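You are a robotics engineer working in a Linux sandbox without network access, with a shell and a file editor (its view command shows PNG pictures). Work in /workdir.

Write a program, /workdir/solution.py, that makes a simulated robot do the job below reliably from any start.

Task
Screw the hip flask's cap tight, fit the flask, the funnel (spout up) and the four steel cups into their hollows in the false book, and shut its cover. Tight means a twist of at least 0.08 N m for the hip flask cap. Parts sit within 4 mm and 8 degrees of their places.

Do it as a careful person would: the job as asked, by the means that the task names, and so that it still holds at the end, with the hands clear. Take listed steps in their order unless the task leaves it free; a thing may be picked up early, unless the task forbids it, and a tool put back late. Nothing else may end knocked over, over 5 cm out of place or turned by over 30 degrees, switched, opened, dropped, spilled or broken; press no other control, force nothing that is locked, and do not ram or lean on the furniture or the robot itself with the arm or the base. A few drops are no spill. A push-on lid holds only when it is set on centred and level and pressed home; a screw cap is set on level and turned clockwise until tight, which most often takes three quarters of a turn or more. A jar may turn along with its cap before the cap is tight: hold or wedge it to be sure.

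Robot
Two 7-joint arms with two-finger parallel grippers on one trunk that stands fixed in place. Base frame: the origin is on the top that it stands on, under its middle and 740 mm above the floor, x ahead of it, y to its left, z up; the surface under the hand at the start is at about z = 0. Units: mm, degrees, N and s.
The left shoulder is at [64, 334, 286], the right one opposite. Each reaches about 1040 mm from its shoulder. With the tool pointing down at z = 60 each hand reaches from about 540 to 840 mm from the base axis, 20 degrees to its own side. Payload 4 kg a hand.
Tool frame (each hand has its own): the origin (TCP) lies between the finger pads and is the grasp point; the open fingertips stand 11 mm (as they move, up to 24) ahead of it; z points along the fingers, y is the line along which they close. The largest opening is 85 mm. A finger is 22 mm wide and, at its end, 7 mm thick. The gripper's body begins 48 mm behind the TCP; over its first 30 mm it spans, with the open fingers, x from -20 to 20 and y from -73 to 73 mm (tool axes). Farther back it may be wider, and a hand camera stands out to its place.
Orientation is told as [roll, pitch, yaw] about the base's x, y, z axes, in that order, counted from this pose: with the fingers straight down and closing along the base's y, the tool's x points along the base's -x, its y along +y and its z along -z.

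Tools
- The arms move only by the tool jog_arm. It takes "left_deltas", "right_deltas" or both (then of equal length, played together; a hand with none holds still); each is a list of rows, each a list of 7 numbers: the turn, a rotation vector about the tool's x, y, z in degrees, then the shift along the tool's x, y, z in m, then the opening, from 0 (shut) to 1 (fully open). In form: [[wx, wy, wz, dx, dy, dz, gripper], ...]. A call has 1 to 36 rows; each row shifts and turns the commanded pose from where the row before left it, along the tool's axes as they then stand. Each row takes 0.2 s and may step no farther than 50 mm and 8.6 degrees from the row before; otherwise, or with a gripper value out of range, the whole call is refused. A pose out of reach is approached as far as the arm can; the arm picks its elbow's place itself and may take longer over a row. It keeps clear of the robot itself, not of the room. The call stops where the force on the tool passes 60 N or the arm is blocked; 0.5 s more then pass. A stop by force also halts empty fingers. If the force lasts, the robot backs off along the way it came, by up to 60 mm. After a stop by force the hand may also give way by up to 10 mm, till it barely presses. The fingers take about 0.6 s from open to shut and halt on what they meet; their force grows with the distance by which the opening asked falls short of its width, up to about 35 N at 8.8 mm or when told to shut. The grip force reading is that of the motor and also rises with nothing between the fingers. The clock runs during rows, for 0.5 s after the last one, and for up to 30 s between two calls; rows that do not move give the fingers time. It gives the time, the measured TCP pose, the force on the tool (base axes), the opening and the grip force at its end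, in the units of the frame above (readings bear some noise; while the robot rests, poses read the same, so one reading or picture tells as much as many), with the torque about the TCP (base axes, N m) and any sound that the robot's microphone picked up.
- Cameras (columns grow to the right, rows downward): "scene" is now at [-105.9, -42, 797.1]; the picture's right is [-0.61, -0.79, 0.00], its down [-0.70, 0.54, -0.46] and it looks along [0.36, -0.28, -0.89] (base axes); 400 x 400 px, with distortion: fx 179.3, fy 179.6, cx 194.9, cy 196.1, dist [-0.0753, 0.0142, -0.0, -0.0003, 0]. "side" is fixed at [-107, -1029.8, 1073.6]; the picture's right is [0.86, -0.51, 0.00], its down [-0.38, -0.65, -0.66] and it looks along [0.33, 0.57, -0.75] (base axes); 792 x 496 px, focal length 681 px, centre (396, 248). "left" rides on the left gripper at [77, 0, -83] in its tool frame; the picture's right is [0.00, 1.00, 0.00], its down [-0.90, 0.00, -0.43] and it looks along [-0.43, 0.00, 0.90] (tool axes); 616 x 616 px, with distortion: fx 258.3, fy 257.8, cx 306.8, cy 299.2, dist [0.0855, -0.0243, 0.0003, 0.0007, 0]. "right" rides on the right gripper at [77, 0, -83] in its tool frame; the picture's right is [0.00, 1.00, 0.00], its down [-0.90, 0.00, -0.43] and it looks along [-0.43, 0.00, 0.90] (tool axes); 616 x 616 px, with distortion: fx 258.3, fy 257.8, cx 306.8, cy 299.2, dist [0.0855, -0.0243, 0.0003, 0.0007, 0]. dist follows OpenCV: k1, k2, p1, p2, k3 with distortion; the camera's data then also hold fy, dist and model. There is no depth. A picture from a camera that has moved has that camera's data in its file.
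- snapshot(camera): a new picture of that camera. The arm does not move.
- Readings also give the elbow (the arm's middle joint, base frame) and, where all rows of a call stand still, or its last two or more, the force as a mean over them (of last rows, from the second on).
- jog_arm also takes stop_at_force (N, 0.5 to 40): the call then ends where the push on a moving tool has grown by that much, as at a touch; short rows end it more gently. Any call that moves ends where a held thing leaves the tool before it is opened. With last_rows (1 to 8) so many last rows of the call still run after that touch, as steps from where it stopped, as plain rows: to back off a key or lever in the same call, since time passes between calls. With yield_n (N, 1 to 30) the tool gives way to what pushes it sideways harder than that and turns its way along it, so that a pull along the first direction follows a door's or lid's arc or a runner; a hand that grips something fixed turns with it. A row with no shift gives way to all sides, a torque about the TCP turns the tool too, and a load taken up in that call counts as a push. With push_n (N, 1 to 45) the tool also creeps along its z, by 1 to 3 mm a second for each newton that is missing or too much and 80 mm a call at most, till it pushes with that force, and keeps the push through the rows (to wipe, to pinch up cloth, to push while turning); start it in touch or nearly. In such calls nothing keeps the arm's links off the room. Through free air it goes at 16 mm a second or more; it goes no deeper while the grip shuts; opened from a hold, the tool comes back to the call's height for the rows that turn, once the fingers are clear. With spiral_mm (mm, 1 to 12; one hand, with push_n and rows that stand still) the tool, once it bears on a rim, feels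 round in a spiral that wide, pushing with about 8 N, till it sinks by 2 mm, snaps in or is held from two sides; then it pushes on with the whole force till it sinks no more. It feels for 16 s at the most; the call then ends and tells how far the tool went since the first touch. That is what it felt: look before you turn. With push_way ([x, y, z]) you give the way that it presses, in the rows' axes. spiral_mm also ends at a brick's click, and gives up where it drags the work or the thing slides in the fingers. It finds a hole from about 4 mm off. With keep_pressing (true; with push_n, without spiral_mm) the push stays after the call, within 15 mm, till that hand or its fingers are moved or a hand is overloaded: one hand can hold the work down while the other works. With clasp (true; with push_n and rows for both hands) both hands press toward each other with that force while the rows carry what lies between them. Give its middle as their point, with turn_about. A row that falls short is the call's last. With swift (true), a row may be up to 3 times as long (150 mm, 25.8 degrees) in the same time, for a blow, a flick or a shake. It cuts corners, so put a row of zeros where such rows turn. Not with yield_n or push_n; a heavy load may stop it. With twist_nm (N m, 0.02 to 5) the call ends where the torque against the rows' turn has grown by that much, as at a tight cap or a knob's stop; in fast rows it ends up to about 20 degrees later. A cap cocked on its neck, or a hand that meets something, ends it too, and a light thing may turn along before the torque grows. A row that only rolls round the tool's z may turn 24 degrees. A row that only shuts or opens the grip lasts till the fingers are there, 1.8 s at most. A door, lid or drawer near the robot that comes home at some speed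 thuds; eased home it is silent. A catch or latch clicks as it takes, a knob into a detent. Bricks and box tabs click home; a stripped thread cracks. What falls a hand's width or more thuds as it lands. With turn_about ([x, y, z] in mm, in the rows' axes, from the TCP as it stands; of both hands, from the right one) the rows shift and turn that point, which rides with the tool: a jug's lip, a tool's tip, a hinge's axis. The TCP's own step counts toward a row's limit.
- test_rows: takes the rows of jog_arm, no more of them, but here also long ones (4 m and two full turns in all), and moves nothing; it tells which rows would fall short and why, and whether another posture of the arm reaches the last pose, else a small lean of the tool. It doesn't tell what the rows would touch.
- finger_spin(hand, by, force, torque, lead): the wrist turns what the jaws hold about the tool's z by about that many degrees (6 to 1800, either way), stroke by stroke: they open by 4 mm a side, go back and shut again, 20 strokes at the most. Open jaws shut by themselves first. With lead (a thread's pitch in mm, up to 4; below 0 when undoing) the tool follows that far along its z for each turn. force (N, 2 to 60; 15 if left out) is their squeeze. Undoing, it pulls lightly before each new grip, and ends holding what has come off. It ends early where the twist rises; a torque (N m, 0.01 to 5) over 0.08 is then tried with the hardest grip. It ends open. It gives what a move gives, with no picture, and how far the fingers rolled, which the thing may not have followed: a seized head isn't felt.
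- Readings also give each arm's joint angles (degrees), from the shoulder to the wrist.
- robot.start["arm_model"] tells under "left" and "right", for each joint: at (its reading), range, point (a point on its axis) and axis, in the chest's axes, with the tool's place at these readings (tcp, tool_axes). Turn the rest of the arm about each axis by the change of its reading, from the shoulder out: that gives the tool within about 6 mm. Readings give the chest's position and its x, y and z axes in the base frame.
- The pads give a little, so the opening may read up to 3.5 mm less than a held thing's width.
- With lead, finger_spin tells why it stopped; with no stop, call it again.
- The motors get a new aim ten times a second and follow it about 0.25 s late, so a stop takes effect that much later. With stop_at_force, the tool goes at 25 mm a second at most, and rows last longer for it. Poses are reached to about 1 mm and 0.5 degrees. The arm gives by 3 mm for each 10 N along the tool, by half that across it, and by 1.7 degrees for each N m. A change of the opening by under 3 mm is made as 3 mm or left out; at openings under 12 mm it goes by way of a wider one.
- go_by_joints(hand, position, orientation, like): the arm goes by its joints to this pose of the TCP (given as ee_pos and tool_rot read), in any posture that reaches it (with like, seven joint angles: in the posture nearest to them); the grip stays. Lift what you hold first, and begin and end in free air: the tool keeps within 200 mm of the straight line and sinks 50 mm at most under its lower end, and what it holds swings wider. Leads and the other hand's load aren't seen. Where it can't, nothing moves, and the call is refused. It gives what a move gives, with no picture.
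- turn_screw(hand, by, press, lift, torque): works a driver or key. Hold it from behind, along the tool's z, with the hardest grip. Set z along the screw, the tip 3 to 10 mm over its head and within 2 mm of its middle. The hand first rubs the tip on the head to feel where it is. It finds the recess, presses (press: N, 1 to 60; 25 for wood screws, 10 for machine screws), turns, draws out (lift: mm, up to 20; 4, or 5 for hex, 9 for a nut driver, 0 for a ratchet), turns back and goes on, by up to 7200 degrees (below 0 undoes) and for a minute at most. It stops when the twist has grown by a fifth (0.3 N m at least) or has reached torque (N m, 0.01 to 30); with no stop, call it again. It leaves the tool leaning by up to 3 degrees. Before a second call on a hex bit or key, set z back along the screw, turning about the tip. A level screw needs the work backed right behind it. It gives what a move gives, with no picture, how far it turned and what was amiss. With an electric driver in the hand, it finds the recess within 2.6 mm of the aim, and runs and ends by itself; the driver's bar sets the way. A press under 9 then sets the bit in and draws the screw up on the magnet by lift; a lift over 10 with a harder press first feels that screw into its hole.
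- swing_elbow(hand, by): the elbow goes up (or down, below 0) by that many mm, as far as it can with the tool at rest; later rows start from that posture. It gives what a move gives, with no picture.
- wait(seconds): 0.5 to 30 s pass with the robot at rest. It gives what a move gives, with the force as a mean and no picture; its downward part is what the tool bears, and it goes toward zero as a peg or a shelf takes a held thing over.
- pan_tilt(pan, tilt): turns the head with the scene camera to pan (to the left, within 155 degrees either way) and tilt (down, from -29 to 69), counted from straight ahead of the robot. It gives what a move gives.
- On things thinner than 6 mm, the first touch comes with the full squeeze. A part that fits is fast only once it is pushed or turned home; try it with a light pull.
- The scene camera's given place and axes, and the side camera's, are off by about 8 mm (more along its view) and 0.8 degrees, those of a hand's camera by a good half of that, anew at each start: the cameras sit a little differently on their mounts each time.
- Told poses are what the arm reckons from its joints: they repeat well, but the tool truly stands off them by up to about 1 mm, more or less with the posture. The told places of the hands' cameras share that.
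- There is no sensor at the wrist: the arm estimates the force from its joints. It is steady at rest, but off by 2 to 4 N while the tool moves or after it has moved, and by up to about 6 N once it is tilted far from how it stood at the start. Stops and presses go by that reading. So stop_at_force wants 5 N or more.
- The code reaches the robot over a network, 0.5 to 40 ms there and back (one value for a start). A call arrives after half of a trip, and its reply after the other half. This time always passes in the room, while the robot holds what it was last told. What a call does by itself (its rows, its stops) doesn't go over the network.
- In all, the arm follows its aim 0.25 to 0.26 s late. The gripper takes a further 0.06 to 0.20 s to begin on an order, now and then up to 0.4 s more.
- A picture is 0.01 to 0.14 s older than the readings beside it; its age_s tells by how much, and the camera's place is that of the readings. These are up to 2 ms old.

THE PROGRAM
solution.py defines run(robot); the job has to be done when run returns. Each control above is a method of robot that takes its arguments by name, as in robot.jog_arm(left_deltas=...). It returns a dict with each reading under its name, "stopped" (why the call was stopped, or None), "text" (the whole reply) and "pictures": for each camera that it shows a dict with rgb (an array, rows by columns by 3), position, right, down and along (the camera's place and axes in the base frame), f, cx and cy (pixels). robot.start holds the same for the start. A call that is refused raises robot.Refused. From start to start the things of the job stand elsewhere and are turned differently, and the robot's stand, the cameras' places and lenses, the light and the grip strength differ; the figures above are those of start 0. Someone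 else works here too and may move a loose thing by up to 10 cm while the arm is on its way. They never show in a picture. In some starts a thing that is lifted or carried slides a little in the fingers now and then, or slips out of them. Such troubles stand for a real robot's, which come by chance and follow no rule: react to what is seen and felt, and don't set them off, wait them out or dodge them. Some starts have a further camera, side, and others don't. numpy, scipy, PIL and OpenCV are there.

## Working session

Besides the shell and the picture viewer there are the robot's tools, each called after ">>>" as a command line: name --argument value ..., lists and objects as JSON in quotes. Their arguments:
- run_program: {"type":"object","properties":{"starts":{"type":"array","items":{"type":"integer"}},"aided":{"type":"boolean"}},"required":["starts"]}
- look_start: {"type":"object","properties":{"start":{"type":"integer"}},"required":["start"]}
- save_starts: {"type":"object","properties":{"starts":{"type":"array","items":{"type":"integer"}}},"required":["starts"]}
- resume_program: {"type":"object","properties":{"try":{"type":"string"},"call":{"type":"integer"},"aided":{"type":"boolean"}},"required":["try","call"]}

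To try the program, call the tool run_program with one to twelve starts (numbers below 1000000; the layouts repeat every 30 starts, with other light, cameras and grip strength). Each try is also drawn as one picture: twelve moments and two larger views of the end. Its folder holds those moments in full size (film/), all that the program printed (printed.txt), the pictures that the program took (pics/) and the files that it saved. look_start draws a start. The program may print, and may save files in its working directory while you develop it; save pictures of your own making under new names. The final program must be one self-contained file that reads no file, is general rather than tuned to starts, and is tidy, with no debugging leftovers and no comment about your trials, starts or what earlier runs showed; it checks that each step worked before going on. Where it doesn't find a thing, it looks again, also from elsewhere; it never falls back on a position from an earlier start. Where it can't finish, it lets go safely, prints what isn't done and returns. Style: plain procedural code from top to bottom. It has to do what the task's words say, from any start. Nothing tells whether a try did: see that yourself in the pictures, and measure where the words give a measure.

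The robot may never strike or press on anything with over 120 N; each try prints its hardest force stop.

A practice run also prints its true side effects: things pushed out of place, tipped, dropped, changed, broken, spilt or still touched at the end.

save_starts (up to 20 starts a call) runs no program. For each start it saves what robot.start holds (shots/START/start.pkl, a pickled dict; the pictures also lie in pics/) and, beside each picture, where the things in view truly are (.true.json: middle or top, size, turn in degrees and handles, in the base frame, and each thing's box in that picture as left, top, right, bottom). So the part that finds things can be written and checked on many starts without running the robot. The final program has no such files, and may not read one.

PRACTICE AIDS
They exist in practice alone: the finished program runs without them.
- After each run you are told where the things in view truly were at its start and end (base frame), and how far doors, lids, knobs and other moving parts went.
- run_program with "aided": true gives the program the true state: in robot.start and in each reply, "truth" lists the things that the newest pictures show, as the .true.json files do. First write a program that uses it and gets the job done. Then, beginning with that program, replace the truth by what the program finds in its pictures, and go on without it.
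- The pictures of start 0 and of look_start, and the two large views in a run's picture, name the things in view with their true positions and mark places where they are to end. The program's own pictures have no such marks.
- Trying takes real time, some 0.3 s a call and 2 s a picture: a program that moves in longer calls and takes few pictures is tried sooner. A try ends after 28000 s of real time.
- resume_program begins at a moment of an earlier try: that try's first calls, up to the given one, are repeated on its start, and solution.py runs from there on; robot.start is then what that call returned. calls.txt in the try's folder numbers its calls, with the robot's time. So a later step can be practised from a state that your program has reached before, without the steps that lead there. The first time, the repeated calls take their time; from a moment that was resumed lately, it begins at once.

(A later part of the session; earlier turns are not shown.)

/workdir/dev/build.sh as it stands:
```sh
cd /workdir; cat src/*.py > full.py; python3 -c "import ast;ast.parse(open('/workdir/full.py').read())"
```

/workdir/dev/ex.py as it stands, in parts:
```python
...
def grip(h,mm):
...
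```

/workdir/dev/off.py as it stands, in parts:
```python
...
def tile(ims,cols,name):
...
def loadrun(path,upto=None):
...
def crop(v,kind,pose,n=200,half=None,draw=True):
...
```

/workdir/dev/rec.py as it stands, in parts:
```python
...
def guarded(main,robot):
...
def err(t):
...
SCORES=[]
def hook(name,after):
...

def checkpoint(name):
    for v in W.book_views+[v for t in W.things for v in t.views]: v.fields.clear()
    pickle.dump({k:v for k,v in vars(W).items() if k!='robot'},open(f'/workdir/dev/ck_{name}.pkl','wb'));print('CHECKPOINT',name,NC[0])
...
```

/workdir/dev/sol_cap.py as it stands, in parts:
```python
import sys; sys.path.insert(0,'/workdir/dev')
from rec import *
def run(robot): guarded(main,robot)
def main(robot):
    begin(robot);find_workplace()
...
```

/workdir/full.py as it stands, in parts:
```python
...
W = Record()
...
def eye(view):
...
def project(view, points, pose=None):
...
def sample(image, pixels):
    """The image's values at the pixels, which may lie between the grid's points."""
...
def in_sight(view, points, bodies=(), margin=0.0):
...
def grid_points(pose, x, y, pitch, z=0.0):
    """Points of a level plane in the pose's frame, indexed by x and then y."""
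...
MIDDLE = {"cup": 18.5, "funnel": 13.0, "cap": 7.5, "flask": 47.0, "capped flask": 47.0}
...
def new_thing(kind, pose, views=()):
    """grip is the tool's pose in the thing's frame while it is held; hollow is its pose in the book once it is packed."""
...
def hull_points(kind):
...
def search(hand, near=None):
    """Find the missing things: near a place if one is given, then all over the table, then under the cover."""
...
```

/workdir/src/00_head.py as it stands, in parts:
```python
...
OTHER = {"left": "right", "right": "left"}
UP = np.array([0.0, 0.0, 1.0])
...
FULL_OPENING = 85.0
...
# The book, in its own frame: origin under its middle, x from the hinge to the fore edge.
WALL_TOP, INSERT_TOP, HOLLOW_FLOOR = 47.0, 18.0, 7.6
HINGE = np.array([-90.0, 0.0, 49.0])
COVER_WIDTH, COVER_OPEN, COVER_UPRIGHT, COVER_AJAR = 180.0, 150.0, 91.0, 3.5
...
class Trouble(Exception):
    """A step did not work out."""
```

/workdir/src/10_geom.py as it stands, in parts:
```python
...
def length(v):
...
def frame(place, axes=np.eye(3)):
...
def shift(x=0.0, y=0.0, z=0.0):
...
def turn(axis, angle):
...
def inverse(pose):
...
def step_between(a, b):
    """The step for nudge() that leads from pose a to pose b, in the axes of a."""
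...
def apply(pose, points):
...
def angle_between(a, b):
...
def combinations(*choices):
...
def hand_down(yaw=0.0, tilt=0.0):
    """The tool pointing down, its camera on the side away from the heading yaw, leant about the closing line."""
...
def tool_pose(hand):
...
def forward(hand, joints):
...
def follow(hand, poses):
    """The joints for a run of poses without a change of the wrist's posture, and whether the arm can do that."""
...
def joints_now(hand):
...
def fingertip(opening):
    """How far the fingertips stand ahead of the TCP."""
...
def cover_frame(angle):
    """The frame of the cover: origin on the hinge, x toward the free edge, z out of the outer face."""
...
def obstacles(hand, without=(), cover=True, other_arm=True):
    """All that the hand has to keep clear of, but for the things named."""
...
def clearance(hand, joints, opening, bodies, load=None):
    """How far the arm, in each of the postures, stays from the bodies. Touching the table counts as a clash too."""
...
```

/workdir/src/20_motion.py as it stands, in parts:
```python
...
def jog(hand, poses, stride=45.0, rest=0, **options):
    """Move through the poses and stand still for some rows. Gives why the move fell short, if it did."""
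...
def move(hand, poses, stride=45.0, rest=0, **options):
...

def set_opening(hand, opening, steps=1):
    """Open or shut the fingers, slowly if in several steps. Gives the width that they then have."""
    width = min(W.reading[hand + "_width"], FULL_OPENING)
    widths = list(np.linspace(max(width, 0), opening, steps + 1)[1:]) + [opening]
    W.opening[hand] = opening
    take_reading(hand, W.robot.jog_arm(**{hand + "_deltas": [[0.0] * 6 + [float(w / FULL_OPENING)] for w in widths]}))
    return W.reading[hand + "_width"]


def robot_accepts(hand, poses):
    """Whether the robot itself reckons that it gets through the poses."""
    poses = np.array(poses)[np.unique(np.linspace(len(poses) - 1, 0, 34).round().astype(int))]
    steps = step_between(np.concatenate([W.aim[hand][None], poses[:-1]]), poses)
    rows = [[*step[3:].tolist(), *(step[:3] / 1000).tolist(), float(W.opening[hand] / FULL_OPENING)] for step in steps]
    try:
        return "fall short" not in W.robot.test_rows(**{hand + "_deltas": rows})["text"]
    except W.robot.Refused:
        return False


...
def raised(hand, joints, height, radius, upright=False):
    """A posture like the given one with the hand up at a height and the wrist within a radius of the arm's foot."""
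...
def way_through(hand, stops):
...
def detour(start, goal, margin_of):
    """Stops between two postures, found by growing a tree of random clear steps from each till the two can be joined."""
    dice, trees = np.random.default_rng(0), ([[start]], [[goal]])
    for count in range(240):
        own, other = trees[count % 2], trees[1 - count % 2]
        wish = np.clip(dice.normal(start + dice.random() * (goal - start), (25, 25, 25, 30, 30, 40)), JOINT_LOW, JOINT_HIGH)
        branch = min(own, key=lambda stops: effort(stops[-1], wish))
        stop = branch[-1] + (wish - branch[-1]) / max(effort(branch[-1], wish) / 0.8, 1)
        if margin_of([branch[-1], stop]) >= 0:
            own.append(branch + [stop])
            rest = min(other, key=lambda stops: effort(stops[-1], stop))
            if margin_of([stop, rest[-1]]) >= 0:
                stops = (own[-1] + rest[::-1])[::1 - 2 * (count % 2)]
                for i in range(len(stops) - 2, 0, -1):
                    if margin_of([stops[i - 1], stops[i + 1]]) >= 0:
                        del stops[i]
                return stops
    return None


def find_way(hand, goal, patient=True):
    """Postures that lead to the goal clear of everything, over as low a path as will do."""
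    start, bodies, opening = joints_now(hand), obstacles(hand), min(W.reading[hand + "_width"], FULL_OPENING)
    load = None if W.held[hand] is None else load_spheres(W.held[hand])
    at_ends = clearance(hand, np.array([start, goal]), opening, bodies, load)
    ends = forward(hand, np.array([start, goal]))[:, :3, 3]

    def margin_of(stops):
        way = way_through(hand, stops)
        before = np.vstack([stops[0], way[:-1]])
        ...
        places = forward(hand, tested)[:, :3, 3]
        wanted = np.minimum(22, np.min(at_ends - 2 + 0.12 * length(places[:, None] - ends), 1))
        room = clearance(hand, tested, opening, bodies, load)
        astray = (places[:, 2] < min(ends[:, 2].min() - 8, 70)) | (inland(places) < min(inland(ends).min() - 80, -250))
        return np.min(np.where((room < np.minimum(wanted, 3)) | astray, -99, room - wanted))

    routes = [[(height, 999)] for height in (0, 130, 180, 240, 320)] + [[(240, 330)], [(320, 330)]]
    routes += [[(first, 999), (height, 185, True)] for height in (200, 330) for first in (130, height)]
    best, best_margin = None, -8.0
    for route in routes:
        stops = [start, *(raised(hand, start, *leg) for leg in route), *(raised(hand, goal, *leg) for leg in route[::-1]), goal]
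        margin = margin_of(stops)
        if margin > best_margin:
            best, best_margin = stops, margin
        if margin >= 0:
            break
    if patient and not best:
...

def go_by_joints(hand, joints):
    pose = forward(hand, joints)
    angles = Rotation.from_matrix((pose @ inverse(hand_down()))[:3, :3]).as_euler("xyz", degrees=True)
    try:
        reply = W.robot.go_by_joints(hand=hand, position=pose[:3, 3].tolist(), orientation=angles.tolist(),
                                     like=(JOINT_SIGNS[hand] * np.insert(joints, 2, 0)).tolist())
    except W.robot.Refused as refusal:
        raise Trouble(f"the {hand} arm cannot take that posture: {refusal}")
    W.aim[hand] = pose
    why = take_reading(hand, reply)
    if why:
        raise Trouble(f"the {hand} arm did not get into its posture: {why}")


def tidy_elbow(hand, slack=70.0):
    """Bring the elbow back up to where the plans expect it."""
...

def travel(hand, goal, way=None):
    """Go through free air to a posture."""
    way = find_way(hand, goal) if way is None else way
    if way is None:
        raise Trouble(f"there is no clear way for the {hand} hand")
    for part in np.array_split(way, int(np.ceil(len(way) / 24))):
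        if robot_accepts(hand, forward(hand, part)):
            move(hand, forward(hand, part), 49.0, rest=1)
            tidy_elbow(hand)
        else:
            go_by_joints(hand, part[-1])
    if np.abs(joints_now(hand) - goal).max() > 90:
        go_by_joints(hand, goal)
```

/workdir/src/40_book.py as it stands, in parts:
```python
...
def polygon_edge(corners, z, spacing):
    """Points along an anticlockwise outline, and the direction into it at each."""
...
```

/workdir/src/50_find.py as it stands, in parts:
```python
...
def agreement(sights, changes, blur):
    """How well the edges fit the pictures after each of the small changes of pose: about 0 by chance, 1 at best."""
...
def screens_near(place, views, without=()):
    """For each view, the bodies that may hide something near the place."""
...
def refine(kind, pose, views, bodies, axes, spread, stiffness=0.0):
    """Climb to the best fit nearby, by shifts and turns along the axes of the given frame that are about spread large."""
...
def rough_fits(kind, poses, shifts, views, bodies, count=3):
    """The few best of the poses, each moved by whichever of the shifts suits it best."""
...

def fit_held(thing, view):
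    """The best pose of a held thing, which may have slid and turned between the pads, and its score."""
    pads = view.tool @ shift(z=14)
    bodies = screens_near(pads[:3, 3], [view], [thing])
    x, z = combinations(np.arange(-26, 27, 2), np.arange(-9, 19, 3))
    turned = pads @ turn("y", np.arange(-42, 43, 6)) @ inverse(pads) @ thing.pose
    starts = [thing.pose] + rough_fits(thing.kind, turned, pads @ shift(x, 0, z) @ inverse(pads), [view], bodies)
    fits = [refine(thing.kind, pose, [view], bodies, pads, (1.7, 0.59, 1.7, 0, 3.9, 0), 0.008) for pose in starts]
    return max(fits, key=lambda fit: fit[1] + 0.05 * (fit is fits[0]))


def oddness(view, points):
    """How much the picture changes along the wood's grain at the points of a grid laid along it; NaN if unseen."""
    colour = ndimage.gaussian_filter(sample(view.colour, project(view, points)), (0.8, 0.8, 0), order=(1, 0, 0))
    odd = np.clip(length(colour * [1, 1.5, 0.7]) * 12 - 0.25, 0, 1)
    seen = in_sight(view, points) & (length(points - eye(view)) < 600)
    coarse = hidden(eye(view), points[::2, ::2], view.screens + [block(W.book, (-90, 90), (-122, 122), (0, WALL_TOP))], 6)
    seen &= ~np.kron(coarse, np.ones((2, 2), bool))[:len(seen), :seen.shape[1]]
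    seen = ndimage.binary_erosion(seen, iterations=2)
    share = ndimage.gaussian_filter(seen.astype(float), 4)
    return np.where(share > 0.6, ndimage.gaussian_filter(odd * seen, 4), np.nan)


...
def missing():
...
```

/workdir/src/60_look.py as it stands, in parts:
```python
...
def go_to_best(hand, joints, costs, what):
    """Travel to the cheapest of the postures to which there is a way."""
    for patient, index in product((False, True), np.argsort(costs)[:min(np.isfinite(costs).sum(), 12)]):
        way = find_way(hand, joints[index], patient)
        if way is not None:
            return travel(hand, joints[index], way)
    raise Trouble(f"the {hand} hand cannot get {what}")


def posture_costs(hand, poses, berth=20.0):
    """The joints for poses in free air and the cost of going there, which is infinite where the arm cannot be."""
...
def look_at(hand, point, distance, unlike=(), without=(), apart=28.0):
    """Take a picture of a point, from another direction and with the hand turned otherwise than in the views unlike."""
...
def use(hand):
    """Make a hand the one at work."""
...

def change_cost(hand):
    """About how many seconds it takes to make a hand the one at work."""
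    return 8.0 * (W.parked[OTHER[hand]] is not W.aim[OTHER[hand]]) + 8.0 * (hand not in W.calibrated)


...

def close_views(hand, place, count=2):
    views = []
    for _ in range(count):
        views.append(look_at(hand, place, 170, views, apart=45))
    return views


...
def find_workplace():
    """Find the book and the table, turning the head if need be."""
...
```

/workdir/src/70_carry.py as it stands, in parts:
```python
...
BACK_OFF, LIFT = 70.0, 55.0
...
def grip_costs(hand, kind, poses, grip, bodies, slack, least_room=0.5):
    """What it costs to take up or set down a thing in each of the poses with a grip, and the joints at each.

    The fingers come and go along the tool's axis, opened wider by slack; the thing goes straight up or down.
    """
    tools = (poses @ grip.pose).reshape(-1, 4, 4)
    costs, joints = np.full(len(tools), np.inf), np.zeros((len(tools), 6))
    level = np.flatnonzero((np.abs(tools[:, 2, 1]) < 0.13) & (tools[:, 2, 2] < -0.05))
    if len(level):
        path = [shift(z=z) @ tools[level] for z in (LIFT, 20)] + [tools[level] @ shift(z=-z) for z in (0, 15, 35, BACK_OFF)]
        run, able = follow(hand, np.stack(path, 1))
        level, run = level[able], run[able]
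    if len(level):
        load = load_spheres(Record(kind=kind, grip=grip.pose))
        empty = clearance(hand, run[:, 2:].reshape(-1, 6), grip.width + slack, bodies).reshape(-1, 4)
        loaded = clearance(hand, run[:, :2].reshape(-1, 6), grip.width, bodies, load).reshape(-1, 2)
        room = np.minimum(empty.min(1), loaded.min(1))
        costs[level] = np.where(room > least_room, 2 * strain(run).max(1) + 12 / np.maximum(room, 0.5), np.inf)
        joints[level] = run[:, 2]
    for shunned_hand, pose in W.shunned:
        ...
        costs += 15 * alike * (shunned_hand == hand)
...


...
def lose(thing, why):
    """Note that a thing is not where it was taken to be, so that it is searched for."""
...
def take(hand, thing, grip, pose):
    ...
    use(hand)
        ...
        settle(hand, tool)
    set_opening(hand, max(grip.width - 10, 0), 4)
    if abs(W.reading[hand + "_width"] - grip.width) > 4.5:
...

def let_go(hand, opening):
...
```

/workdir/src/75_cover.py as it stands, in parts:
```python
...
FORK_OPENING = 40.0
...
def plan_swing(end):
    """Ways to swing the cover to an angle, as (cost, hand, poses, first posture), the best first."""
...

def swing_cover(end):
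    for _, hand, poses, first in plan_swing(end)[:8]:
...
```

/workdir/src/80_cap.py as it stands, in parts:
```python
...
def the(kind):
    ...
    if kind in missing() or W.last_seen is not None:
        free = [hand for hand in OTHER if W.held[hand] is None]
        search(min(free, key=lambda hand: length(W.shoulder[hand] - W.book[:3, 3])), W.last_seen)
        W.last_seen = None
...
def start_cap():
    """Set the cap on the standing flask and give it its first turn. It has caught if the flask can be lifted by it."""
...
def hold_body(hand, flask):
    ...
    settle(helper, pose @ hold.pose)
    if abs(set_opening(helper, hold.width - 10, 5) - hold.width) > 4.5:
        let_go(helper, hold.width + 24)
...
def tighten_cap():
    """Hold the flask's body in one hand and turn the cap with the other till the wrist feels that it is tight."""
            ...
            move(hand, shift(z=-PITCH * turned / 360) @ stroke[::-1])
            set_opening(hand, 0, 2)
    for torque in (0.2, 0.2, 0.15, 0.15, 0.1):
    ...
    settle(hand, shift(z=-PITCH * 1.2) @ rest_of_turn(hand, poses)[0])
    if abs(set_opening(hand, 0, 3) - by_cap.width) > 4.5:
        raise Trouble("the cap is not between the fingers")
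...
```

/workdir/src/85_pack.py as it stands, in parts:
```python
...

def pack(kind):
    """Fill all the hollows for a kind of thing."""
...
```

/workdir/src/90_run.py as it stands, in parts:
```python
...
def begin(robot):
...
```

```bash
cd /workdir && cat > dev/lg.sh <<'E'
# lg.sh RUN from to
awk -v a=${2:-0} -v b=${3:-9999} '$1>=a && $1<=b' /workdir/runs/$1/log.txt | grep -v "identify\|refit_cam" | sed "s/take_reading //; s/check_//; s/{'stopped': //; s/(right hand): //; s/(left hand): //; s/  */ /g; s/capped flask/G/; s/plan_carry/PLAN/" | cut -c1-${4:-190}
E
sh dev/lg.sh 025_start9 210
```

```text
211.4 resting G [0.68, 0.68] err[-0.6 -0.1 0. ] tilt 0/0 
211.4 PLAN G [ 685 -407 0] right tilt 80 w58 cost 13 cover 150 final True to [ 293 -277 17] 
221.0 swing_elbow right -> 222.2
222.2 resting G [0.73, 0.71] err[-0.5 0.1 0. ] tilt 0/0 
227.2 take right G tilt 80 w58.0 f27.1 (13s)
228.9 held 0.72 w58.0 [-13.3 -0.2 3.9 0.3] err[ 0.6 1. -0.3] tilt 0/0 pic4 
235.6 held 0.64 w58.0 [-14.3 -0. 10.3 7.9] err[-0.1 -0.3 0.9] tilt 82/83 pic5 
236.8 PLAN G [ 292 -279 72] right tilt 80 w58 cost 39 cover 150 final False to [294 3 9] 
236.8 TEST 21 20: the arm would meet the other arm; short by 30.0 mm and 0.0 degrees; no clear posture reaches the last pose from here; it does with the tool turned by [0.0, 14.0, -5.0] degr
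236.8 PLAN G [ 292 -279 72] right tilt 80 w58 cost 39 cover 150 final False to [247 50 9] 
242.0 held 0.53 w58.0 [-14.6 0.1 10.8 7.3] err[-0.8 -0.3 0.2] tilt 90/90 pic6 
243.8 held 0.70 w58.0 [-14.6 -0. 10.8 7.4] err[-1.2 0.2 0.1] tilt 90/90 pic7 
246.2 right [313.2, 49.3, 29.8] 'row 7 FORCE'} 
250.1 resting G [0.72, 0.72] err[-0.3 0.2 -0.2] tilt 90/90 
250.1 PLAN G [246 49 9] left tilt 90 w58 cost 23 cover 150 final True to [ 293 -277 17] 
270.6 swing_elbow left -> 272.0
278.6 resting G [0.77, 0.72] err[ 0.6 0.4 -0.2] tilt 90/90 
283.6 take left G tilt 90 w58.0 f26.3 (22s)
285.4 held 0.73 w58.0 [ 0.6 0.5 -1.5 -0.3] err[0.7 0.2 0.5] tilt 90/90 pic13 
289.5 held 0.57 w58.0 [ 0.6 0.6 -1.3 -0.6] err[1.7 0.7 1. ] tilt 90/90 pic14 
291.2 held 0.69 w58.0 [ 0.8 0.6 -1.1 -0.7] err[0.9 0.4 0.4] tilt 90/90 pic15 
299.6 PLAN funnel [ 362 -573 0] right tilt 0 w8.6 cost 13 cover 150 final True to [ 455 -240 7] 
320.2 swing_elbow right -> 321.3
321.3 resting funnel [0.76, 0.66] err[-0.2 0.5 0. ] tilt 0/0 
331.4 take right funnel tilt 0 w8.5 f5.8 (24s)
333.1 held 0.66 w8.5 [ 0.1 0.2 1.1 -0.3] err[ 0.6 -0.3 -0.7] tilt 0/0 pic17 
336.2 held 0.65 w8.0 [ 1.3 0.7 2.1 -1.2] err[-1.1 0.1 0.7] tilt 1/1 pic18 
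337.9 held 0.77 w8.0 [ 1.8 0.4 2.5 -2.7] err[-0. -0.3 0.5] tilt 2/1 pic19 
346.2 PLAN cup [ 483 -529 0] right tilt 0 w37 cost 2 cover 150 final True to [ 425 -325 7] 
350.7 resting cup [0.62, 0.59] err[ 0.4 -0.3 0.5] tilt 0/0 
356.0 take right cup tilt 0 w36.8 f27.7 (9s)
357.7 held 0.81 w36.8 [ 0.1 1. 0.5 -0.4] err[-0.3 1. -0.6] tilt 0/0 pic21 
360.2 held 0.40 w36.8 [ 0.3 0.6 0.2 -0.6] err[-0.2 0.8 -0.7] tilt 0/0 pic22 
361.9 held 0.38 w36.8 [0.1 0.6 0.2 0.1] err[-0.9 -0.2 -0.1] tilt 0/0 pic23 
369.1 PLAN cup [ 285 -453 0] right tilt -15 w37 cost 4 cover 150 final True to [ 372 -337 7] 
373.0 resting cup [0.56, 0.62] err[-0. 0.3 0.5] tilt 0/0 
378.5 take right cup tilt -15 w36.8 f27.2 (7s)
380.2 held 0.73 w36.8 [-1.1 0.5 0.9 -0.2] err[-0.7 1.4 -0.4] tilt 0/0 pic25 
382.3 held 0.71 w36.8 [-0.7 0.7 1.3 -0.5] err[-0.9 1.3 -0.9] tilt 0/0 pic26 
384.0 held 0.64 w36.8 [-1. 1.1 1.2 -0.1] err[-1.5 0.8 -0.7] tilt 0/0 pic27 
392.1 PLAN cup [158 -81 0] right tilt -15 w37 cost 10 cover 150 final True to [ 476 -313 7] 
401.2 swing_elbow right -> 403.3
403.3 resting cup [0.66, 0.59] err[ 0.3 -0. 0.5] tilt 0/0 
411.0 take right cup tilt -15 w36.5 f25.5 (15s)
412.7 held 0.90 w36.5 [-1.1 0.1 0.6 -0.1] err[ 0.2 -1.2 -1. ] tilt 0/0 pic29 
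417.8 held 0.53 w36.5 [ 0.6 -0.5 -0.8 -1.2] err[ 0.3 -0.8 -0.5] tilt 1/3 pic30 
419.4 held 0.53 w36.5 [ 0. -0.8 -0. -2.7] err[-1.5 -0.2 -1.3] tilt 2/3 pic31 
423.7 right [480.2, -314.5, 65.0] 'row 4 FORCE'} 
424.6 held 0.47 w36.5 [ -3.1 0.2 6.8 -40.1] err[-22.5 -6.7 0.1] tilt 37/4 pic32 
425.8 PLAN cup [ 443 -322 63] right tilt -15 w37 cost 6 cover 150 final True to [ 476 -313 7] 
429.9 swing_elbow right -> 431.0
431.0 held 0.24 w36.5 [ 1.4 -0.3 -1. -2.5] err[ 0.6 0.4 -0.8] tilt 38/40 pic33 
432.9 held 0.48 w36.5 [ 0.9 -0.3 -0.4 -2.9] err[ 1.4 -0.7 -1.2] tilt 0/4 pic34 
436.3 right [476.7, -311.1, 64.1] 'row 4 FORCE'} 
437.2 held 0.52 w36.5 [ 0.4 -0.2 -0.5 -2.5] err[ 1.1 -0.6 -0.6] tilt 1/4 pic35 
441.5 right [476.5, -310.5, 63.8] 'row 5 FORCE'} 
442.4 held 0.60 w36.5 [ 0.5 -0.2 -0.3 -2.7] err[ 1.4 -0.3 -1.2] tilt 0/4 pic36 
446.7 right [476.5, -310.3, 63.8] 'row 4 FORCE'} 
448.0 PLAN cup [ 478 -314 63] right tilt -15 w37 cost 7 cover 150 final True to [ 318 -351 7] 
452.0 swing_elbow right -> 453.3
453.3 held 0.59 w36.5 [-1.4 -0.4 -0.1 -0.1] err[-1.9 -1.4 -1.5] tilt 2/4 pic37 
455.0 held 0.39 w36.5 [-0. -0.8 0.2 -2.7] err[-1.8 -0.6 -1.4] tilt 3/3 pic38 
459.2 right [324.1, -351.0, 65.1] 'row 4 FORCE'} 
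460.1 held 0.54 w36.5 [ 0.7 -0.8 -0.9 -3.1] err[-0.9 -0.5 -0.7] tilt 1/4 pic39 
463.3 right [321.6, -351.6, 64.9] 'row 4 FORCE'} 
464.2 held 0.47 w36.5 [ 0.7 -0.6 -0.7 -3.1] err[-0.8 -0.3 -0.9] tilt 0/5 pic40 
467.7 right [321.7, -350.1, 61.7] 'row 5 FORCE'} 
496.6 swing_cover right 3.5 (25s)
```

```bash
cd /workdir/dev && python3 pv.py 025_start9 19 23 31 32 41 42; awk '$2>320 && $2<334' ../runs/025_start9/calls.txt | tr '\n' ';'
```

```text
192 320.2 s jog_arm;193 321.3 s swing_elbow;194 321.3 s snapshot;195 321.5 s test_rows;196 322.6 s jog_arm;197 324.7 s jog_arm;198 331.4 s jog_arm;199 333.1 s jog_arm;200 333.1 s snapshot;201 333.3 s test_rows;
```

View /workdir/v/a.png

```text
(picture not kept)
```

```bash
cd /workdir
cd dev && cat > t8.py <<'E'
from off import *
V=loadrun(sys.argv[1]);ims=[];raw=[]
for i in map(int,sys.argv[2:]):
    v=V[i];W.mount=v.d['mount'];W.things=v.d['things'];t=W.things[v.d['held'][v.name][0]]
    g=lambda im:(255*(im/255)**.55).astype(np.uint8)
    ims.append(g(crop(v,t.kind,t.pose,260,36)));raw.append(g(crop(v,t.kind,t.pose,260,36,False)))
    print(i,v.reading[v.name+'_tool_rot'],v.reading[v.name+'_width'],v.d.get('age_s'))
tile(raw+ims,len(ims),'a')
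E
python3 t8.py 025_start9 23 29 30 31 36
```

```text
23 [0.0, 0.3, 88.2] 36.8 0.042
29 [0.2, -15.1, -75.0] 36.5 0.049
30 [-0.1, -15.1, -166.7] 36.5 0.045
31 [-0.1, -13.9, -166.7] 36.5 0.042
36 [-0.4, -12.5, -62.0] 36.5 0.041
```

View /workdir/v/a.png

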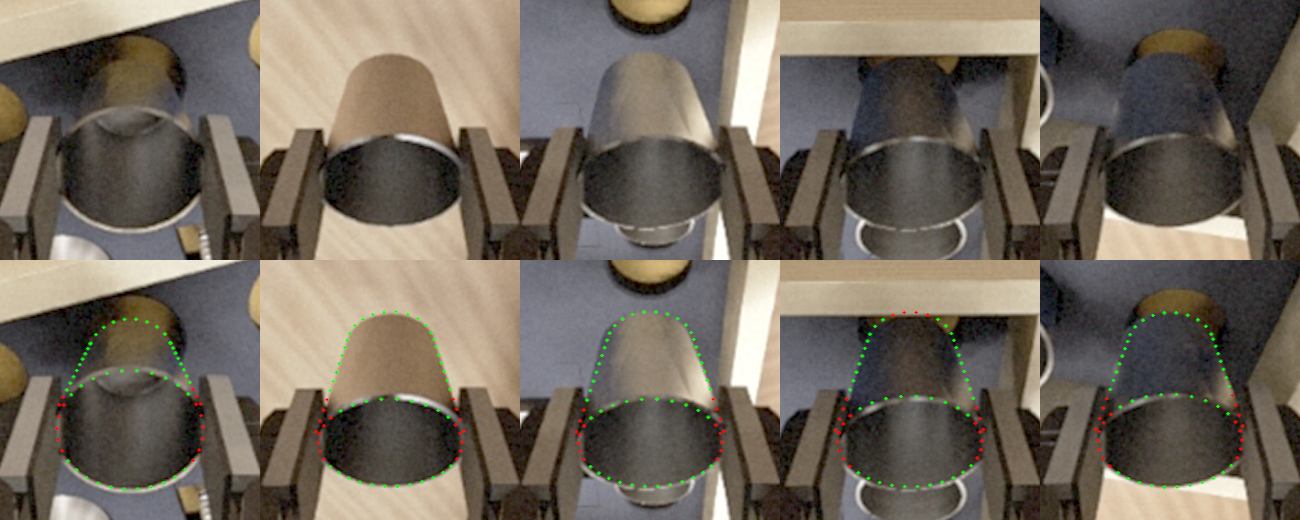

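```bash
cd /workdir && python3 - <<'E'
import re,glob
def sub(p,a,b,cnt=1):
    s=open(p).read();assert a in s,(p,a);open(p,'w').write(s.replace(a,b))
def cut(p,a,b,new):
    s=open(p).read();i=s.index(a);j=s.index(b,i) if b else len(s);open(p,'w').write(s[:i]+new+s[j:])
open('dev/ed.py','w').write('''def sub(p,a,b):
    p='/workdir/src/'+p if '/' not in p else p;s=open(p).read();assert a in s,(p,a);open(p,'w').write(s.replace(a,b))
def cut(p,a,b,new):
    p='/workdir/src/'+p if '/' not in p else p;s=open(p).read();i=s.index(a);j=s.index(b,i) if b else len(s);open(p,'w').write(s[:i]+new+s[j:])
''')
cut('src/50_find.py','def fit_held','def oddness','''def fit_held(thing, view):
    """The best pose of a held thing, which may have slid and turned between the pads, and its score."""
    pads = view.tool @ shift(z=14)
    bodies = screens_near(pads[:3, 3], [view], [thing])
    x, z = combinations(np.arange(-26, 27, 2), np.arange(-9, 19, 3))
    turned = pads @ turn("y", np.arange(-42, 43, 6)) @ inverse(pads) @ thing.pose
    starts = [thing.pose] + rough_fits(thing.kind, turned, pads @ shift(x, 0, z) @ inverse(pads), [view], bodies)
    spread = (1.7, 0.59, 1.7, 3.9 if thing.kind in ("cup", "funnel") else 1, 3.9, 0)
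    fits = [refine(thing.kind, pose, [view], bodies, pads, spread, 0.008) for pose in starts]
    slides = [length(apply(pose, hull_points(thing.kind)) - apply(thing.pose, hull_points(thing.kind))).mean() for pose, _ in fits]
    return fits[np.argmax([score - min(0.03 * np.sqrt(slide), 0.15) for (_, score), slide in zip(fits, slides)])]


''')
cut('src/20_motion.py','def set_opening','def robot_accepts','''def set_opening(hand, opening):
    """Open or shut the fingers. Gives the width that they then have."""
    W.opening[hand] = float(np.clip(opening, 0, FULL_OPENING))
    jog(hand, [W.aim[hand]], rest=1)
    return W.reading[hand + "_width"]


''')
for p in glob.glob('src/*.py'):
    s=open(p).read()
    s=s.replace("set_opening(hand, max(grip.width - 10, 0), 4)","set_opening(hand, grip.width - 10)").replace("hold.width - 10, 5)","hold.width - 10)").replace("set_opening(hand, 0, 2)","set_opening(hand, 0)").replace("set_opening(hand, 0, 3)","set_opening(hand, 0)")
    open(p,'w').write(s)
cut('src/20_motion.py','    best, best_margin = None','def go_by_joints','''    narrow = []
    for route in routes:
        stops = [start, *(raised(hand, start, *leg) for leg in route), *(raised(hand, goal, *leg) for leg in route[::-1]), goal]
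        margin = margin_of(stops)
        if margin >= 0:
            yield way_through(hand, stops)
        elif margin > -8:
            narrow.append((margin, stops))
    for _, stops in sorted(narrow, key=lambda route: -route[0]):
        yield way_through(hand, stops)
    stops = detour(start, goal, margin_of) if patient else None
    if stops:
        yield way_through(hand, stops)


''')
sub('src/20_motion.py','''def find_way(hand, goal, patient=True):
    """Postures that lead to the goal clear of everything, over as low a path as will do."""''','''def clear_ways(hand, goal, patient):
    """Runs of postures that lead to the goal clear of everything, the lowest path first."""''')
cut('src/20_motion.py','def travel',None,'''def try_travel(hand, goal, patient=True):
    """Go through free air to a posture. Tells whether there was a way."""
    for way in clear_ways(hand, goal, patient):
        if robot_accepts(hand, forward(hand, way)):
            for part in np.array_split(way, int(np.ceil(len(way) / 30))):
                move(hand, forward(hand, part), 49.0, rest=1)
                tidy_elbow(hand)
            return True
        tidy_elbow(hand, 30)
    return False


def travel(hand, goal):
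    if not try_travel(hand, goal):
        raise Trouble(f"there is no clear way for the {hand} hand")


''')
sub('src/60_look.py','''        way = find_way(hand, joints[index], patient)
        if way is not None:
            return travel(hand, joints[index], way)
''','''        if try_travel(hand, joints[index], patient):
            return index
''')
sub('src/20_motion.py','dice, trees = np.random.default_rng(0), ([[start]], [[goal]])','dice, trees = W.dice, ([[start]], [[goal]])')
sub('src/70_carry.py','(np.abs(tools[:, 2, 1]) < 0.13)','(np.abs(tools[:, 2, 1]) < 0.13 + abs(grip.pose[2, 1]))')
cut('src/75_cover.py','def swing_cover',None,'''def cover_angle(views):
    """The angle at which the outline of the cover fits the pictures best, and its score."""
    edge, inward = polygon_edge([(0, -122), (COVER_WIDTH, -122), (COVER_WIDTH, 122), (0, 122)], 2, 5)
    edge, along = edge[edge[:, 0] > 40], np.cross(UP, inward)[edge[:, 0] > 40]
    angles, scores = np.arange(0, COVER_OPEN + 0.1, 0.25), []
    for pose in cover_frame(angles):
        sights = []
        for view in views:
            shows = in_sight(view, apply(pose, edge), [body for body in view.screens if body.name not in ("book", "cover")])
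            sights.append((view, apply(pose, edge[shows]), along[shows] @ pose[:3, :3].T))
        count = sum(len(sight[1]) for sight in sights)
        scores.append(agreement(sights, np.eye(4)[None], 1.2)[0] * count / (count + 30))
    return angles[np.argmax(scores)], max(scores)


def check_cover(hand):
    """Measure the angle at which the cover now stands."""
    views = []
    for _ in range(3):
        views.append(look_at(hand, apply(cover_frame(W.cover), (110, 0, 0)), 280, views))
        angle, score = cover_angle(views)
        if score > 0.12 and (len(views) > 1 or abs(angle - W.cover) < 5):
            W.cover, W.cover_known = angle, True
            return
    raise Trouble("the cover is not to be seen")


def swing_cover(end):
    for _, hand, poses, first in plan_swing(end)[:10]:
        use(hand)
        set_opening(hand, FORK_OPENING)
        if try_travel(hand, first) and robot_accepts(hand, poses[1:]):
            W.cover_known = False
            move(hand, poses[1:3], 12)
            move(hand, poses[3:-4], 14)
            W.cover = end
            move(hand, poses[-4:-1], 3, rest=1)
            move(hand, poses[-1:], 20)
            return check_cover(hand)
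    if end > 20 or W.cover < 120:
        raise Trouble("no hand can swing the cover")
    swing_cover(COVER_UPRIGHT)
    return swing_cover(end)


def press_cover(hand, force):
    """Press the cover home with the shut fingers. Gives the height at which they found it."""
    y, yaw, tilt = combinations((0, -60, 60), np.arange(0, 360, 30), (0, -15, 15, -30, 30))
    poses = W.book @ shift(60, y, 95) @ hand_down(yaw, tilt) @ shift(z=-fingertip(0))
    poses = poses[follow(hand, shift(z=[0, -50])[None] @ poses[:, None])[1]]
    set_opening(hand, 0)
    joints, costs = posture_costs(hand, poses)
    pose = poses[go_to_best(hand, joints, costs + angle_between(poses[:, :3, 2], -UP) / 4, "over the cover")]
    jog(hand, [shift(z=-46 - 0.35 * force) @ pose], 4, stop_at_force=force)
    height = apply(tool_pose(hand), [(x, 0, fingertip(0)) for x in (-11, 11)])[:, 2].min()
    move(hand, [pose], 12)
    return height


def shut_cover():
    if W.cover > 20:
        swing_cover(COVER_AJAR)
    hand = nearest_hand()
    use(hand)
    for force in (10, 40):
        if press_cover(hand, force) < HINGE[2] + 4.5:
            break
    check_cover(hand)
    if W.cover > 1:
        raise Trouble("the cover does not shut")


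''')
sub('src/60_look.py','def change_cost','''def nearest_hand():
    """The empty hand that is nearest to the book."""
    return min((hand for hand in OTHER if W.held[hand] is None), key=lambda hand: length(W.shoulder[hand] - W.book[:3, 3]))


def change_cost''')
sub('src/80_cap.py','''        free = [hand for hand in OTHER if W.held[hand] is None]
        search(min(free, key=lambda hand: length(W.shoulder[hand] - W.book[:3, 3])), W.last_seen)''','''        search(nearest_hand(), W.last_seen)''')
sub('src/00_head.py','WALL_TOP, INSERT_TOP, HOLLOW_FLOOR = 47.0, 18.0, 7.6','WALL_TOP, INSERT_TOP, LINING_TOP, HOLLOW_FLOOR = 47.0, 18.0, 7.6, 6.2')
sub('src/40_book.py','HOLLOW_FLOOR','LINING_TOP')
sub('src/85_pack.py','def pack(','''def fit_packed(thing, views):
    """The pose of a thing that was set into its hollow, and whether the pictures show that it sits there."""
    seat = W.book @ thing.hollow
    axes = frame(apply(seat, MIDDLE[thing.kind] * UP))
    spread = (1.1, 1.1, 1.7, 3.9, 3.9, 1.5 * ("flask" in thing.kind))
    pose, score = refine(thing.kind, seat, views, screens_near(axes[:3, 3], views, [thing]), axes, spread, 0.006)
    off = length(apply(pose, MIDDLE[thing.kind] * UP) - axes[:3, 3])
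    return pose, score > 0.35 and off < 3.2 and angle_between(pose[:3, 2], seat[:3, 2]) < 6


def inspect_book():
    """Look into the book from three sides, to see that all that is packed sits in its hollow."""
    hand = nearest_hand()
    use(hand)
    views = close_views(hand, apply(W.book, (0, 0, 25)), 3, 220)
    for thing in [thing for thing in W.things if thing.hollow is not None]:
        thing.pose, sits = fit_packed(thing, views)
        if not sits:
            lose(thing, "does not sit in its hollow")


def pack(''')
sub('src/60_look.py','def close_views(hand, place, count=2):','def close_views(hand, place, count, distance=170):')
sub('src/60_look.py','look_at(hand, place, 170, views','look_at(hand, place, distance, views')
s=open('src/90_run.py').read().rstrip()+'''
    W.table, W.cover_known, W.tight, W.dice = None, True, False, np.random.default_rng(0)


def undone():
    """What is still to be done."""
    loose = missing() + [thing.kind for thing in W.things if thing.hollow is None]
    return (["the cap is not tight"] * (not W.tight) + [f"a {kind} is not in its hollow" for kind in loose if kind != "cap"]
            + ["the cover is not shut"] * bool(W.cover > 1))


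def do_job():
    """Do what is still to be done, in the order of the task."""
    if W.table is None:
        find_workplace()
    if not W.cover_known:
        check_cover(nearest_hand())
    if "cap" in W.parts:
        start_cap()
    if not W.tight:
        tighten_cap()
    for kind in ("capped flask", "funnel", "cup"):
        pack(kind)
    if W.cover > 80:
        inspect_book()
    shut_cover()


def back_off():
    """After trouble, bring the hands out into free air: an empty one back along its fingers, a laden one upward."""
    for hand in sorted(OTHER, key=lambda hand: W.held[hand] is not None):
        width = W.reading[hand + "_width"]
        if W.held[hand] is not None:
            jog(hand, [shift(z=np.clip(110 - W.aim[hand][2, 3], 0, LIFT)) @ W.aim[hand]], 12)
        elif W.aim[hand][2, 3] < 70 or clearance(hand, joints_now(hand)[None], width, obstacles(hand))[0] < 12:
            let_go(hand, width + 8)


def run(robot):
    begin(robot)
    troubles = []
    while len(troubles) < 30 and max(map(troubles.count, troubles), default=0) < 5:
        try:
            if troubles:
                back_off()
            do_job()
            break
        except (Trouble, robot.Refused) as trouble:
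            print(f"At {W.reading['time']:.0f} s: {trouble}.")
            troubles.append(str(trouble))
    print("Not done: " + "; ".join(undone()) + "." if undone() else "The job is done.")
'''
open('src/90_run.py','w').write(s)
s=open('dev/rec.py').read()
s=s.replace("def checkpoint","""hook('cover_angle',lambda r,v:f"{r[0]} {r[1]:.2f}")
hook('press_cover',lambda r,h,f:f"{r:.1f}")
hook('fit_packed',lambda r,t,v:f"{t.kind} {SCORES[-1]:.2f} {step_between(W.book@t.hollow,r[0])} {r[1]} {err(new_thing(t.kind,r[0]))}")
hook('back_off',lambda r:'')
hook('tighten_cap',lambda r:str([(t['centre'][2],t['yaw']) for t in W.truth or [] if 'flask' in t['name']]))
hook('set_cap_on',lambda r,h,f,c:f"z{c.pose[2,3]:.1f} "+str([(t['centre'][2],t['yaw']) for t in W.truth or [] if 'flask' in t['name']]))
hook('fit_held',lambda r,*a:SCORES.append(r[1]))
def checkpoint""")
open('dev/rec.py','w').write(s)
open('dev/sol_dev.py','w').write('''import sys; sys.path.insert(0,'/workdir/dev')
from rec import *
def run(robot): guarded(full.run,robot)
''')
E
sh dev/build.sh; cd dev; export OMP_NUM_THREADS=1; python3 t7.py 025_start9 | cut -c1-60 | tail -22; python3 - <<'E'
from off import *
V=loadrun('025_start9')
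for i in (41,42,44,45): t=time.time();print(i,cover_angle([V[i]]),time.time()-t)
V=loadrun('012_start16')
for v in V[-8:]: print(v.cover,np.round(cover_angle([v]),2).tolist(),end=';')
E
```

```text
15 capped flask 0.69 [0.9 0.4 0.5] 90 90 0.21
17 funnel 0.74 [ 0.7 -0.2 -1.1] 1 0 0.17
18 funnel 0.77 [-0.9  0.   0.5] 1 1 0.17
19 funnel 0.79 [-0.1 -0.2  0.6] 2 1 0.16
21 cup 0.82 [-0.2  1.  -0.6] 0 0 0.13
22 cup 0.74 [-0.2  0.9 -0.7] 0 0 0.14
23 cup 0.55 [-0.9 -0.2 -0.1] 0 0 0.13
25 cup 0.79 [-0.7  1.4 -0.4] 1 0 0.14
26 cup 0.73 [-0.9  1.2 -0.8] 1 0 0.15
27 cup 0.7 [-1.4  0.6 -0.5] 0 0 0.15
29 cup 0.9 [ 0.2 -1.3 -1.1] 0 0 0.15
30 cup 0.76 [-0.3 -1.  -1. ] 3 3 0.15
31 cup 0.58 [-1.5 -0.2 -1.4] 3 3 0.15
32 cup 0.58 [-1.8 -0.8 -1.6] 3 4 0.14
33 cup 0.73 [ 1.   0.2 -1.1] 39 40 0.13
34 cup 0.68 [ 1.  -0.  -0.7] 2 4 0.15
35 cup 0.61 [ 0.9 -0.5 -0.5] 2 4 0.15
36 cup 0.62 [ 1.4 -0.4 -1.3] 1 4 0.16
37 cup 0.7 [-0.7 -0.9 -0.6] 4 4 0.15
38 cup 0.62 [-1.1 -0.5 -0.9] 4 3 0.14
39 cup 0.65 [-0.9 -0.6 -0.9] 2 4 0.14
40 cup 0.6 [-0.9 -0.1 -1. ] 3 5 0.14
41 (np.float64(149.75), np.float64(0.20607863916032967)) 0.501664400100708
42 (np.float64(1.5), np.float64(0.314719994550048)) 0.46419644355773926
44 (np.float64(8.75), np.float64(0.3980588266109141)) 0.49463748931884766
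45 (np.float64(6.25), np.float64(0.31345747902544613)) 0.46452808380126953
91.0 [90.25, 0.32];91.0 [120.5, 0.25];91.0 [90.0, 0.39];91.0 [1.25, 0.32];91.0 [0.0, 0.3];91.0 [3.0, 0.08];91.0 [0.75, 0.06];150.0 [148.0, 0.43];
```

```bash
cd /workdir/dev && python3 - <<'E'
from ed import *
cut('75_cover.py','def cover_angle','def swing_cover','''def cover_angle(views):
    """The angle at which the cover's red border and outer face fit the pictures best, and by how much they stand out."""
    points = grid_points(np.eye(4), (41, 194), (-135, 136), 8).reshape(-1, 3) * (1, 238 / 240, 1) + (0, 1, 0)
    beyond = np.maximum(points[:, 0] - COVER_WIDTH, np.abs(points[:, 1]) - 122)
    angles, scores = np.arange(0, COVER_OPEN + 0.1, 0.5), 0
    for view in views:
        places = apply(cover_frame(angles), points)
        shows = in_sight(view, places, [body for body in view.screens if body.name not in ("book", "cover")])
        redness = sample(view.colour, project(view, places))[..., 2]
        outer = apply(inverse(cover_frame(angles)), eye(view))[:, 2:] > 0
        border, around, face = ((np.sum(redness * shows * zone, 1) + 5 * np.median(redness[shows])) / (np.sum(shows & zone, 1) + 5)
                                for zone in ((beyond < 0) & (beyond > -6), beyond > 0, beyond < -16))
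        scores = scores + (border - around + np.where(outer, np.minimum(face - border, 0), 0)) / len(views)
    return angles[np.argmax(scores)], scores.max()


def check_cover(hand):
    """Measure the angle at which the cover now stands."""
    views = []
    for _ in range(3):
        views.append(look_at(hand, apply(cover_frame(W.cover), (110, 0, 0)), 280, views))
        angle, score = cover_angle(views)
        if score > 0.12 and (len(views) > 1 or abs(angle - W.cover) < 5):
            W.cover, W.cover_known = angle, True
            return
    raise Trouble("the cover is not to be seen")


''')
sub('75_cover.py','grid_points(np.eye(4), (41, 194), (-135, 136), 8).reshape(-1, 3) * (1, 238 / 240, 1) + (0, 1, 0)','grid_points(np.eye(4), (44, 192), (-133, 134), 7).reshape(-1, 3)')
cut('75_cover.py','    for force in (10, 40)',None,'''    for force in (10, 40):
        if press_cover(hand, force) < HINGE[2] + 4.5:
            W.cover = 0.0
            return
    raise Trouble("the cover does not shut")


''')
sub('90_run.py','W.cover > 1)','not W.shut)');sub('90_run.py','bool(not W.shut)','(not W.shut)')
sub('90_run.py','W.tight, W.dice = None, True, False,','W.tight, W.shut, W.dice = None, True, False, False,')
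sub('75_cover.py','W.cover = 0.0','W.cover, W.shut = 0.0, True')
E
sh build.sh; export OMP_NUM_THREADS=1; python3 - <<'E'
from off import *
V=loadrun('025_start9')
for i in (41,42,43,44,45): t=time.time();print(i,np.round(cover_angle([V[i]]),2).tolist(),round(time.time()-t,1))
for r in ('012_start16','012_start0','012_start7'):
  V=loadrun(r)
  for v in V[:3]+V[-8:]: print(v.cover,np.round(cover_angle([v]),2).tolist(),end=';')
  print()
E
```

```text
Traceback (most recent call last):
  File "<stdin>", line 3, in <module>
  File "/workdir/full.py", line 1590, in cover_angle
    return angles[np.argmax(scores)], scores.max()
           ~~~~~~^^^^^^^^^^^^^^^^^^^
IndexError: index 40630 is out of bounds for axis 0 with size 301
```

```bash
cd /workdir/dev && sed -i 's/eye(view))\[:, 2:\] > 0/eye(view))[:, 2] > 0/' ../src/75_cover.py; sh build.sh; export OMP_NUM_THREADS=1; python3 - <<'E'
from off import *
V=loadrun('025_start9')
for i in (41,42,43,44,45): t=time.time();print(i,np.round(cover_angle([V[i]]),2).tolist(),round(time.time()-t,1))
for r in ('012_start16','012_start0','012_start7'):
  V=loadrun(r)
  for v in V[:3]+V[-8:]: print(v.cover,np.round(cover_angle([v]),2).tolist(),end=';')
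  print()
E
```

```text
41 [148.0, 0.24] 0.3
42 [25.0, 0.02] 0.2
43 [146.0, 0.21] 0.3
44 [9.5, 0.51] 0.3
45 [10.0, 0.37] 0.2
150.0 [148.0, 0.37];150.0 [148.0, 0.1];150.0 [146.0, 0.13];91.0 [91.5, 0.47];91.0 [93.0, 0.36];91.0 [105.5, 0.02];91.0 [27.5, 0.09];91.0 [139.0, 0.07];91.0 [13.5, 0.06];91.0 [91.5, 0.27];150.0 [150.0, 0.18];
150.0 [146.5, 0.07];150.0 [82.5, 0.2];150.0 [147.5, 0.14];91.0 [100.5, 0.42];91.0 [90.5, 0.54];91.0 [93.0, 0.12];91.0 [145.0, 0.04];91.0 [139.5, 0.03];91.0 [0.0, nan];91.0 [0.0, nan];150.0 [150.0, 0.15];
150.0 [148.0, 0.25];150.0 [149.0, 0.19];150.0 [148.0, 0.07];150.0 [16.5, 0.03];150.0 [20.5, 0.19];150.0 [30.0, 0.03];150.0 [77.5, 0.02];150.0 [150.0, 0.21];150.0 [42.5, 0.07];150.0 [0.0, nan];150.0 [0.5, 0.0];
numpy/_core/fromnumeric.py:3860: RuntimeWarning: Mean of empty slice.
  return _methods._mean(a, axis=axis, dtype=dtype,
numpy/_core/_methods.py:144: RuntimeWarning: invalid value encountered in divide
  ret = ret.dtype.type(ret / rcount)
```

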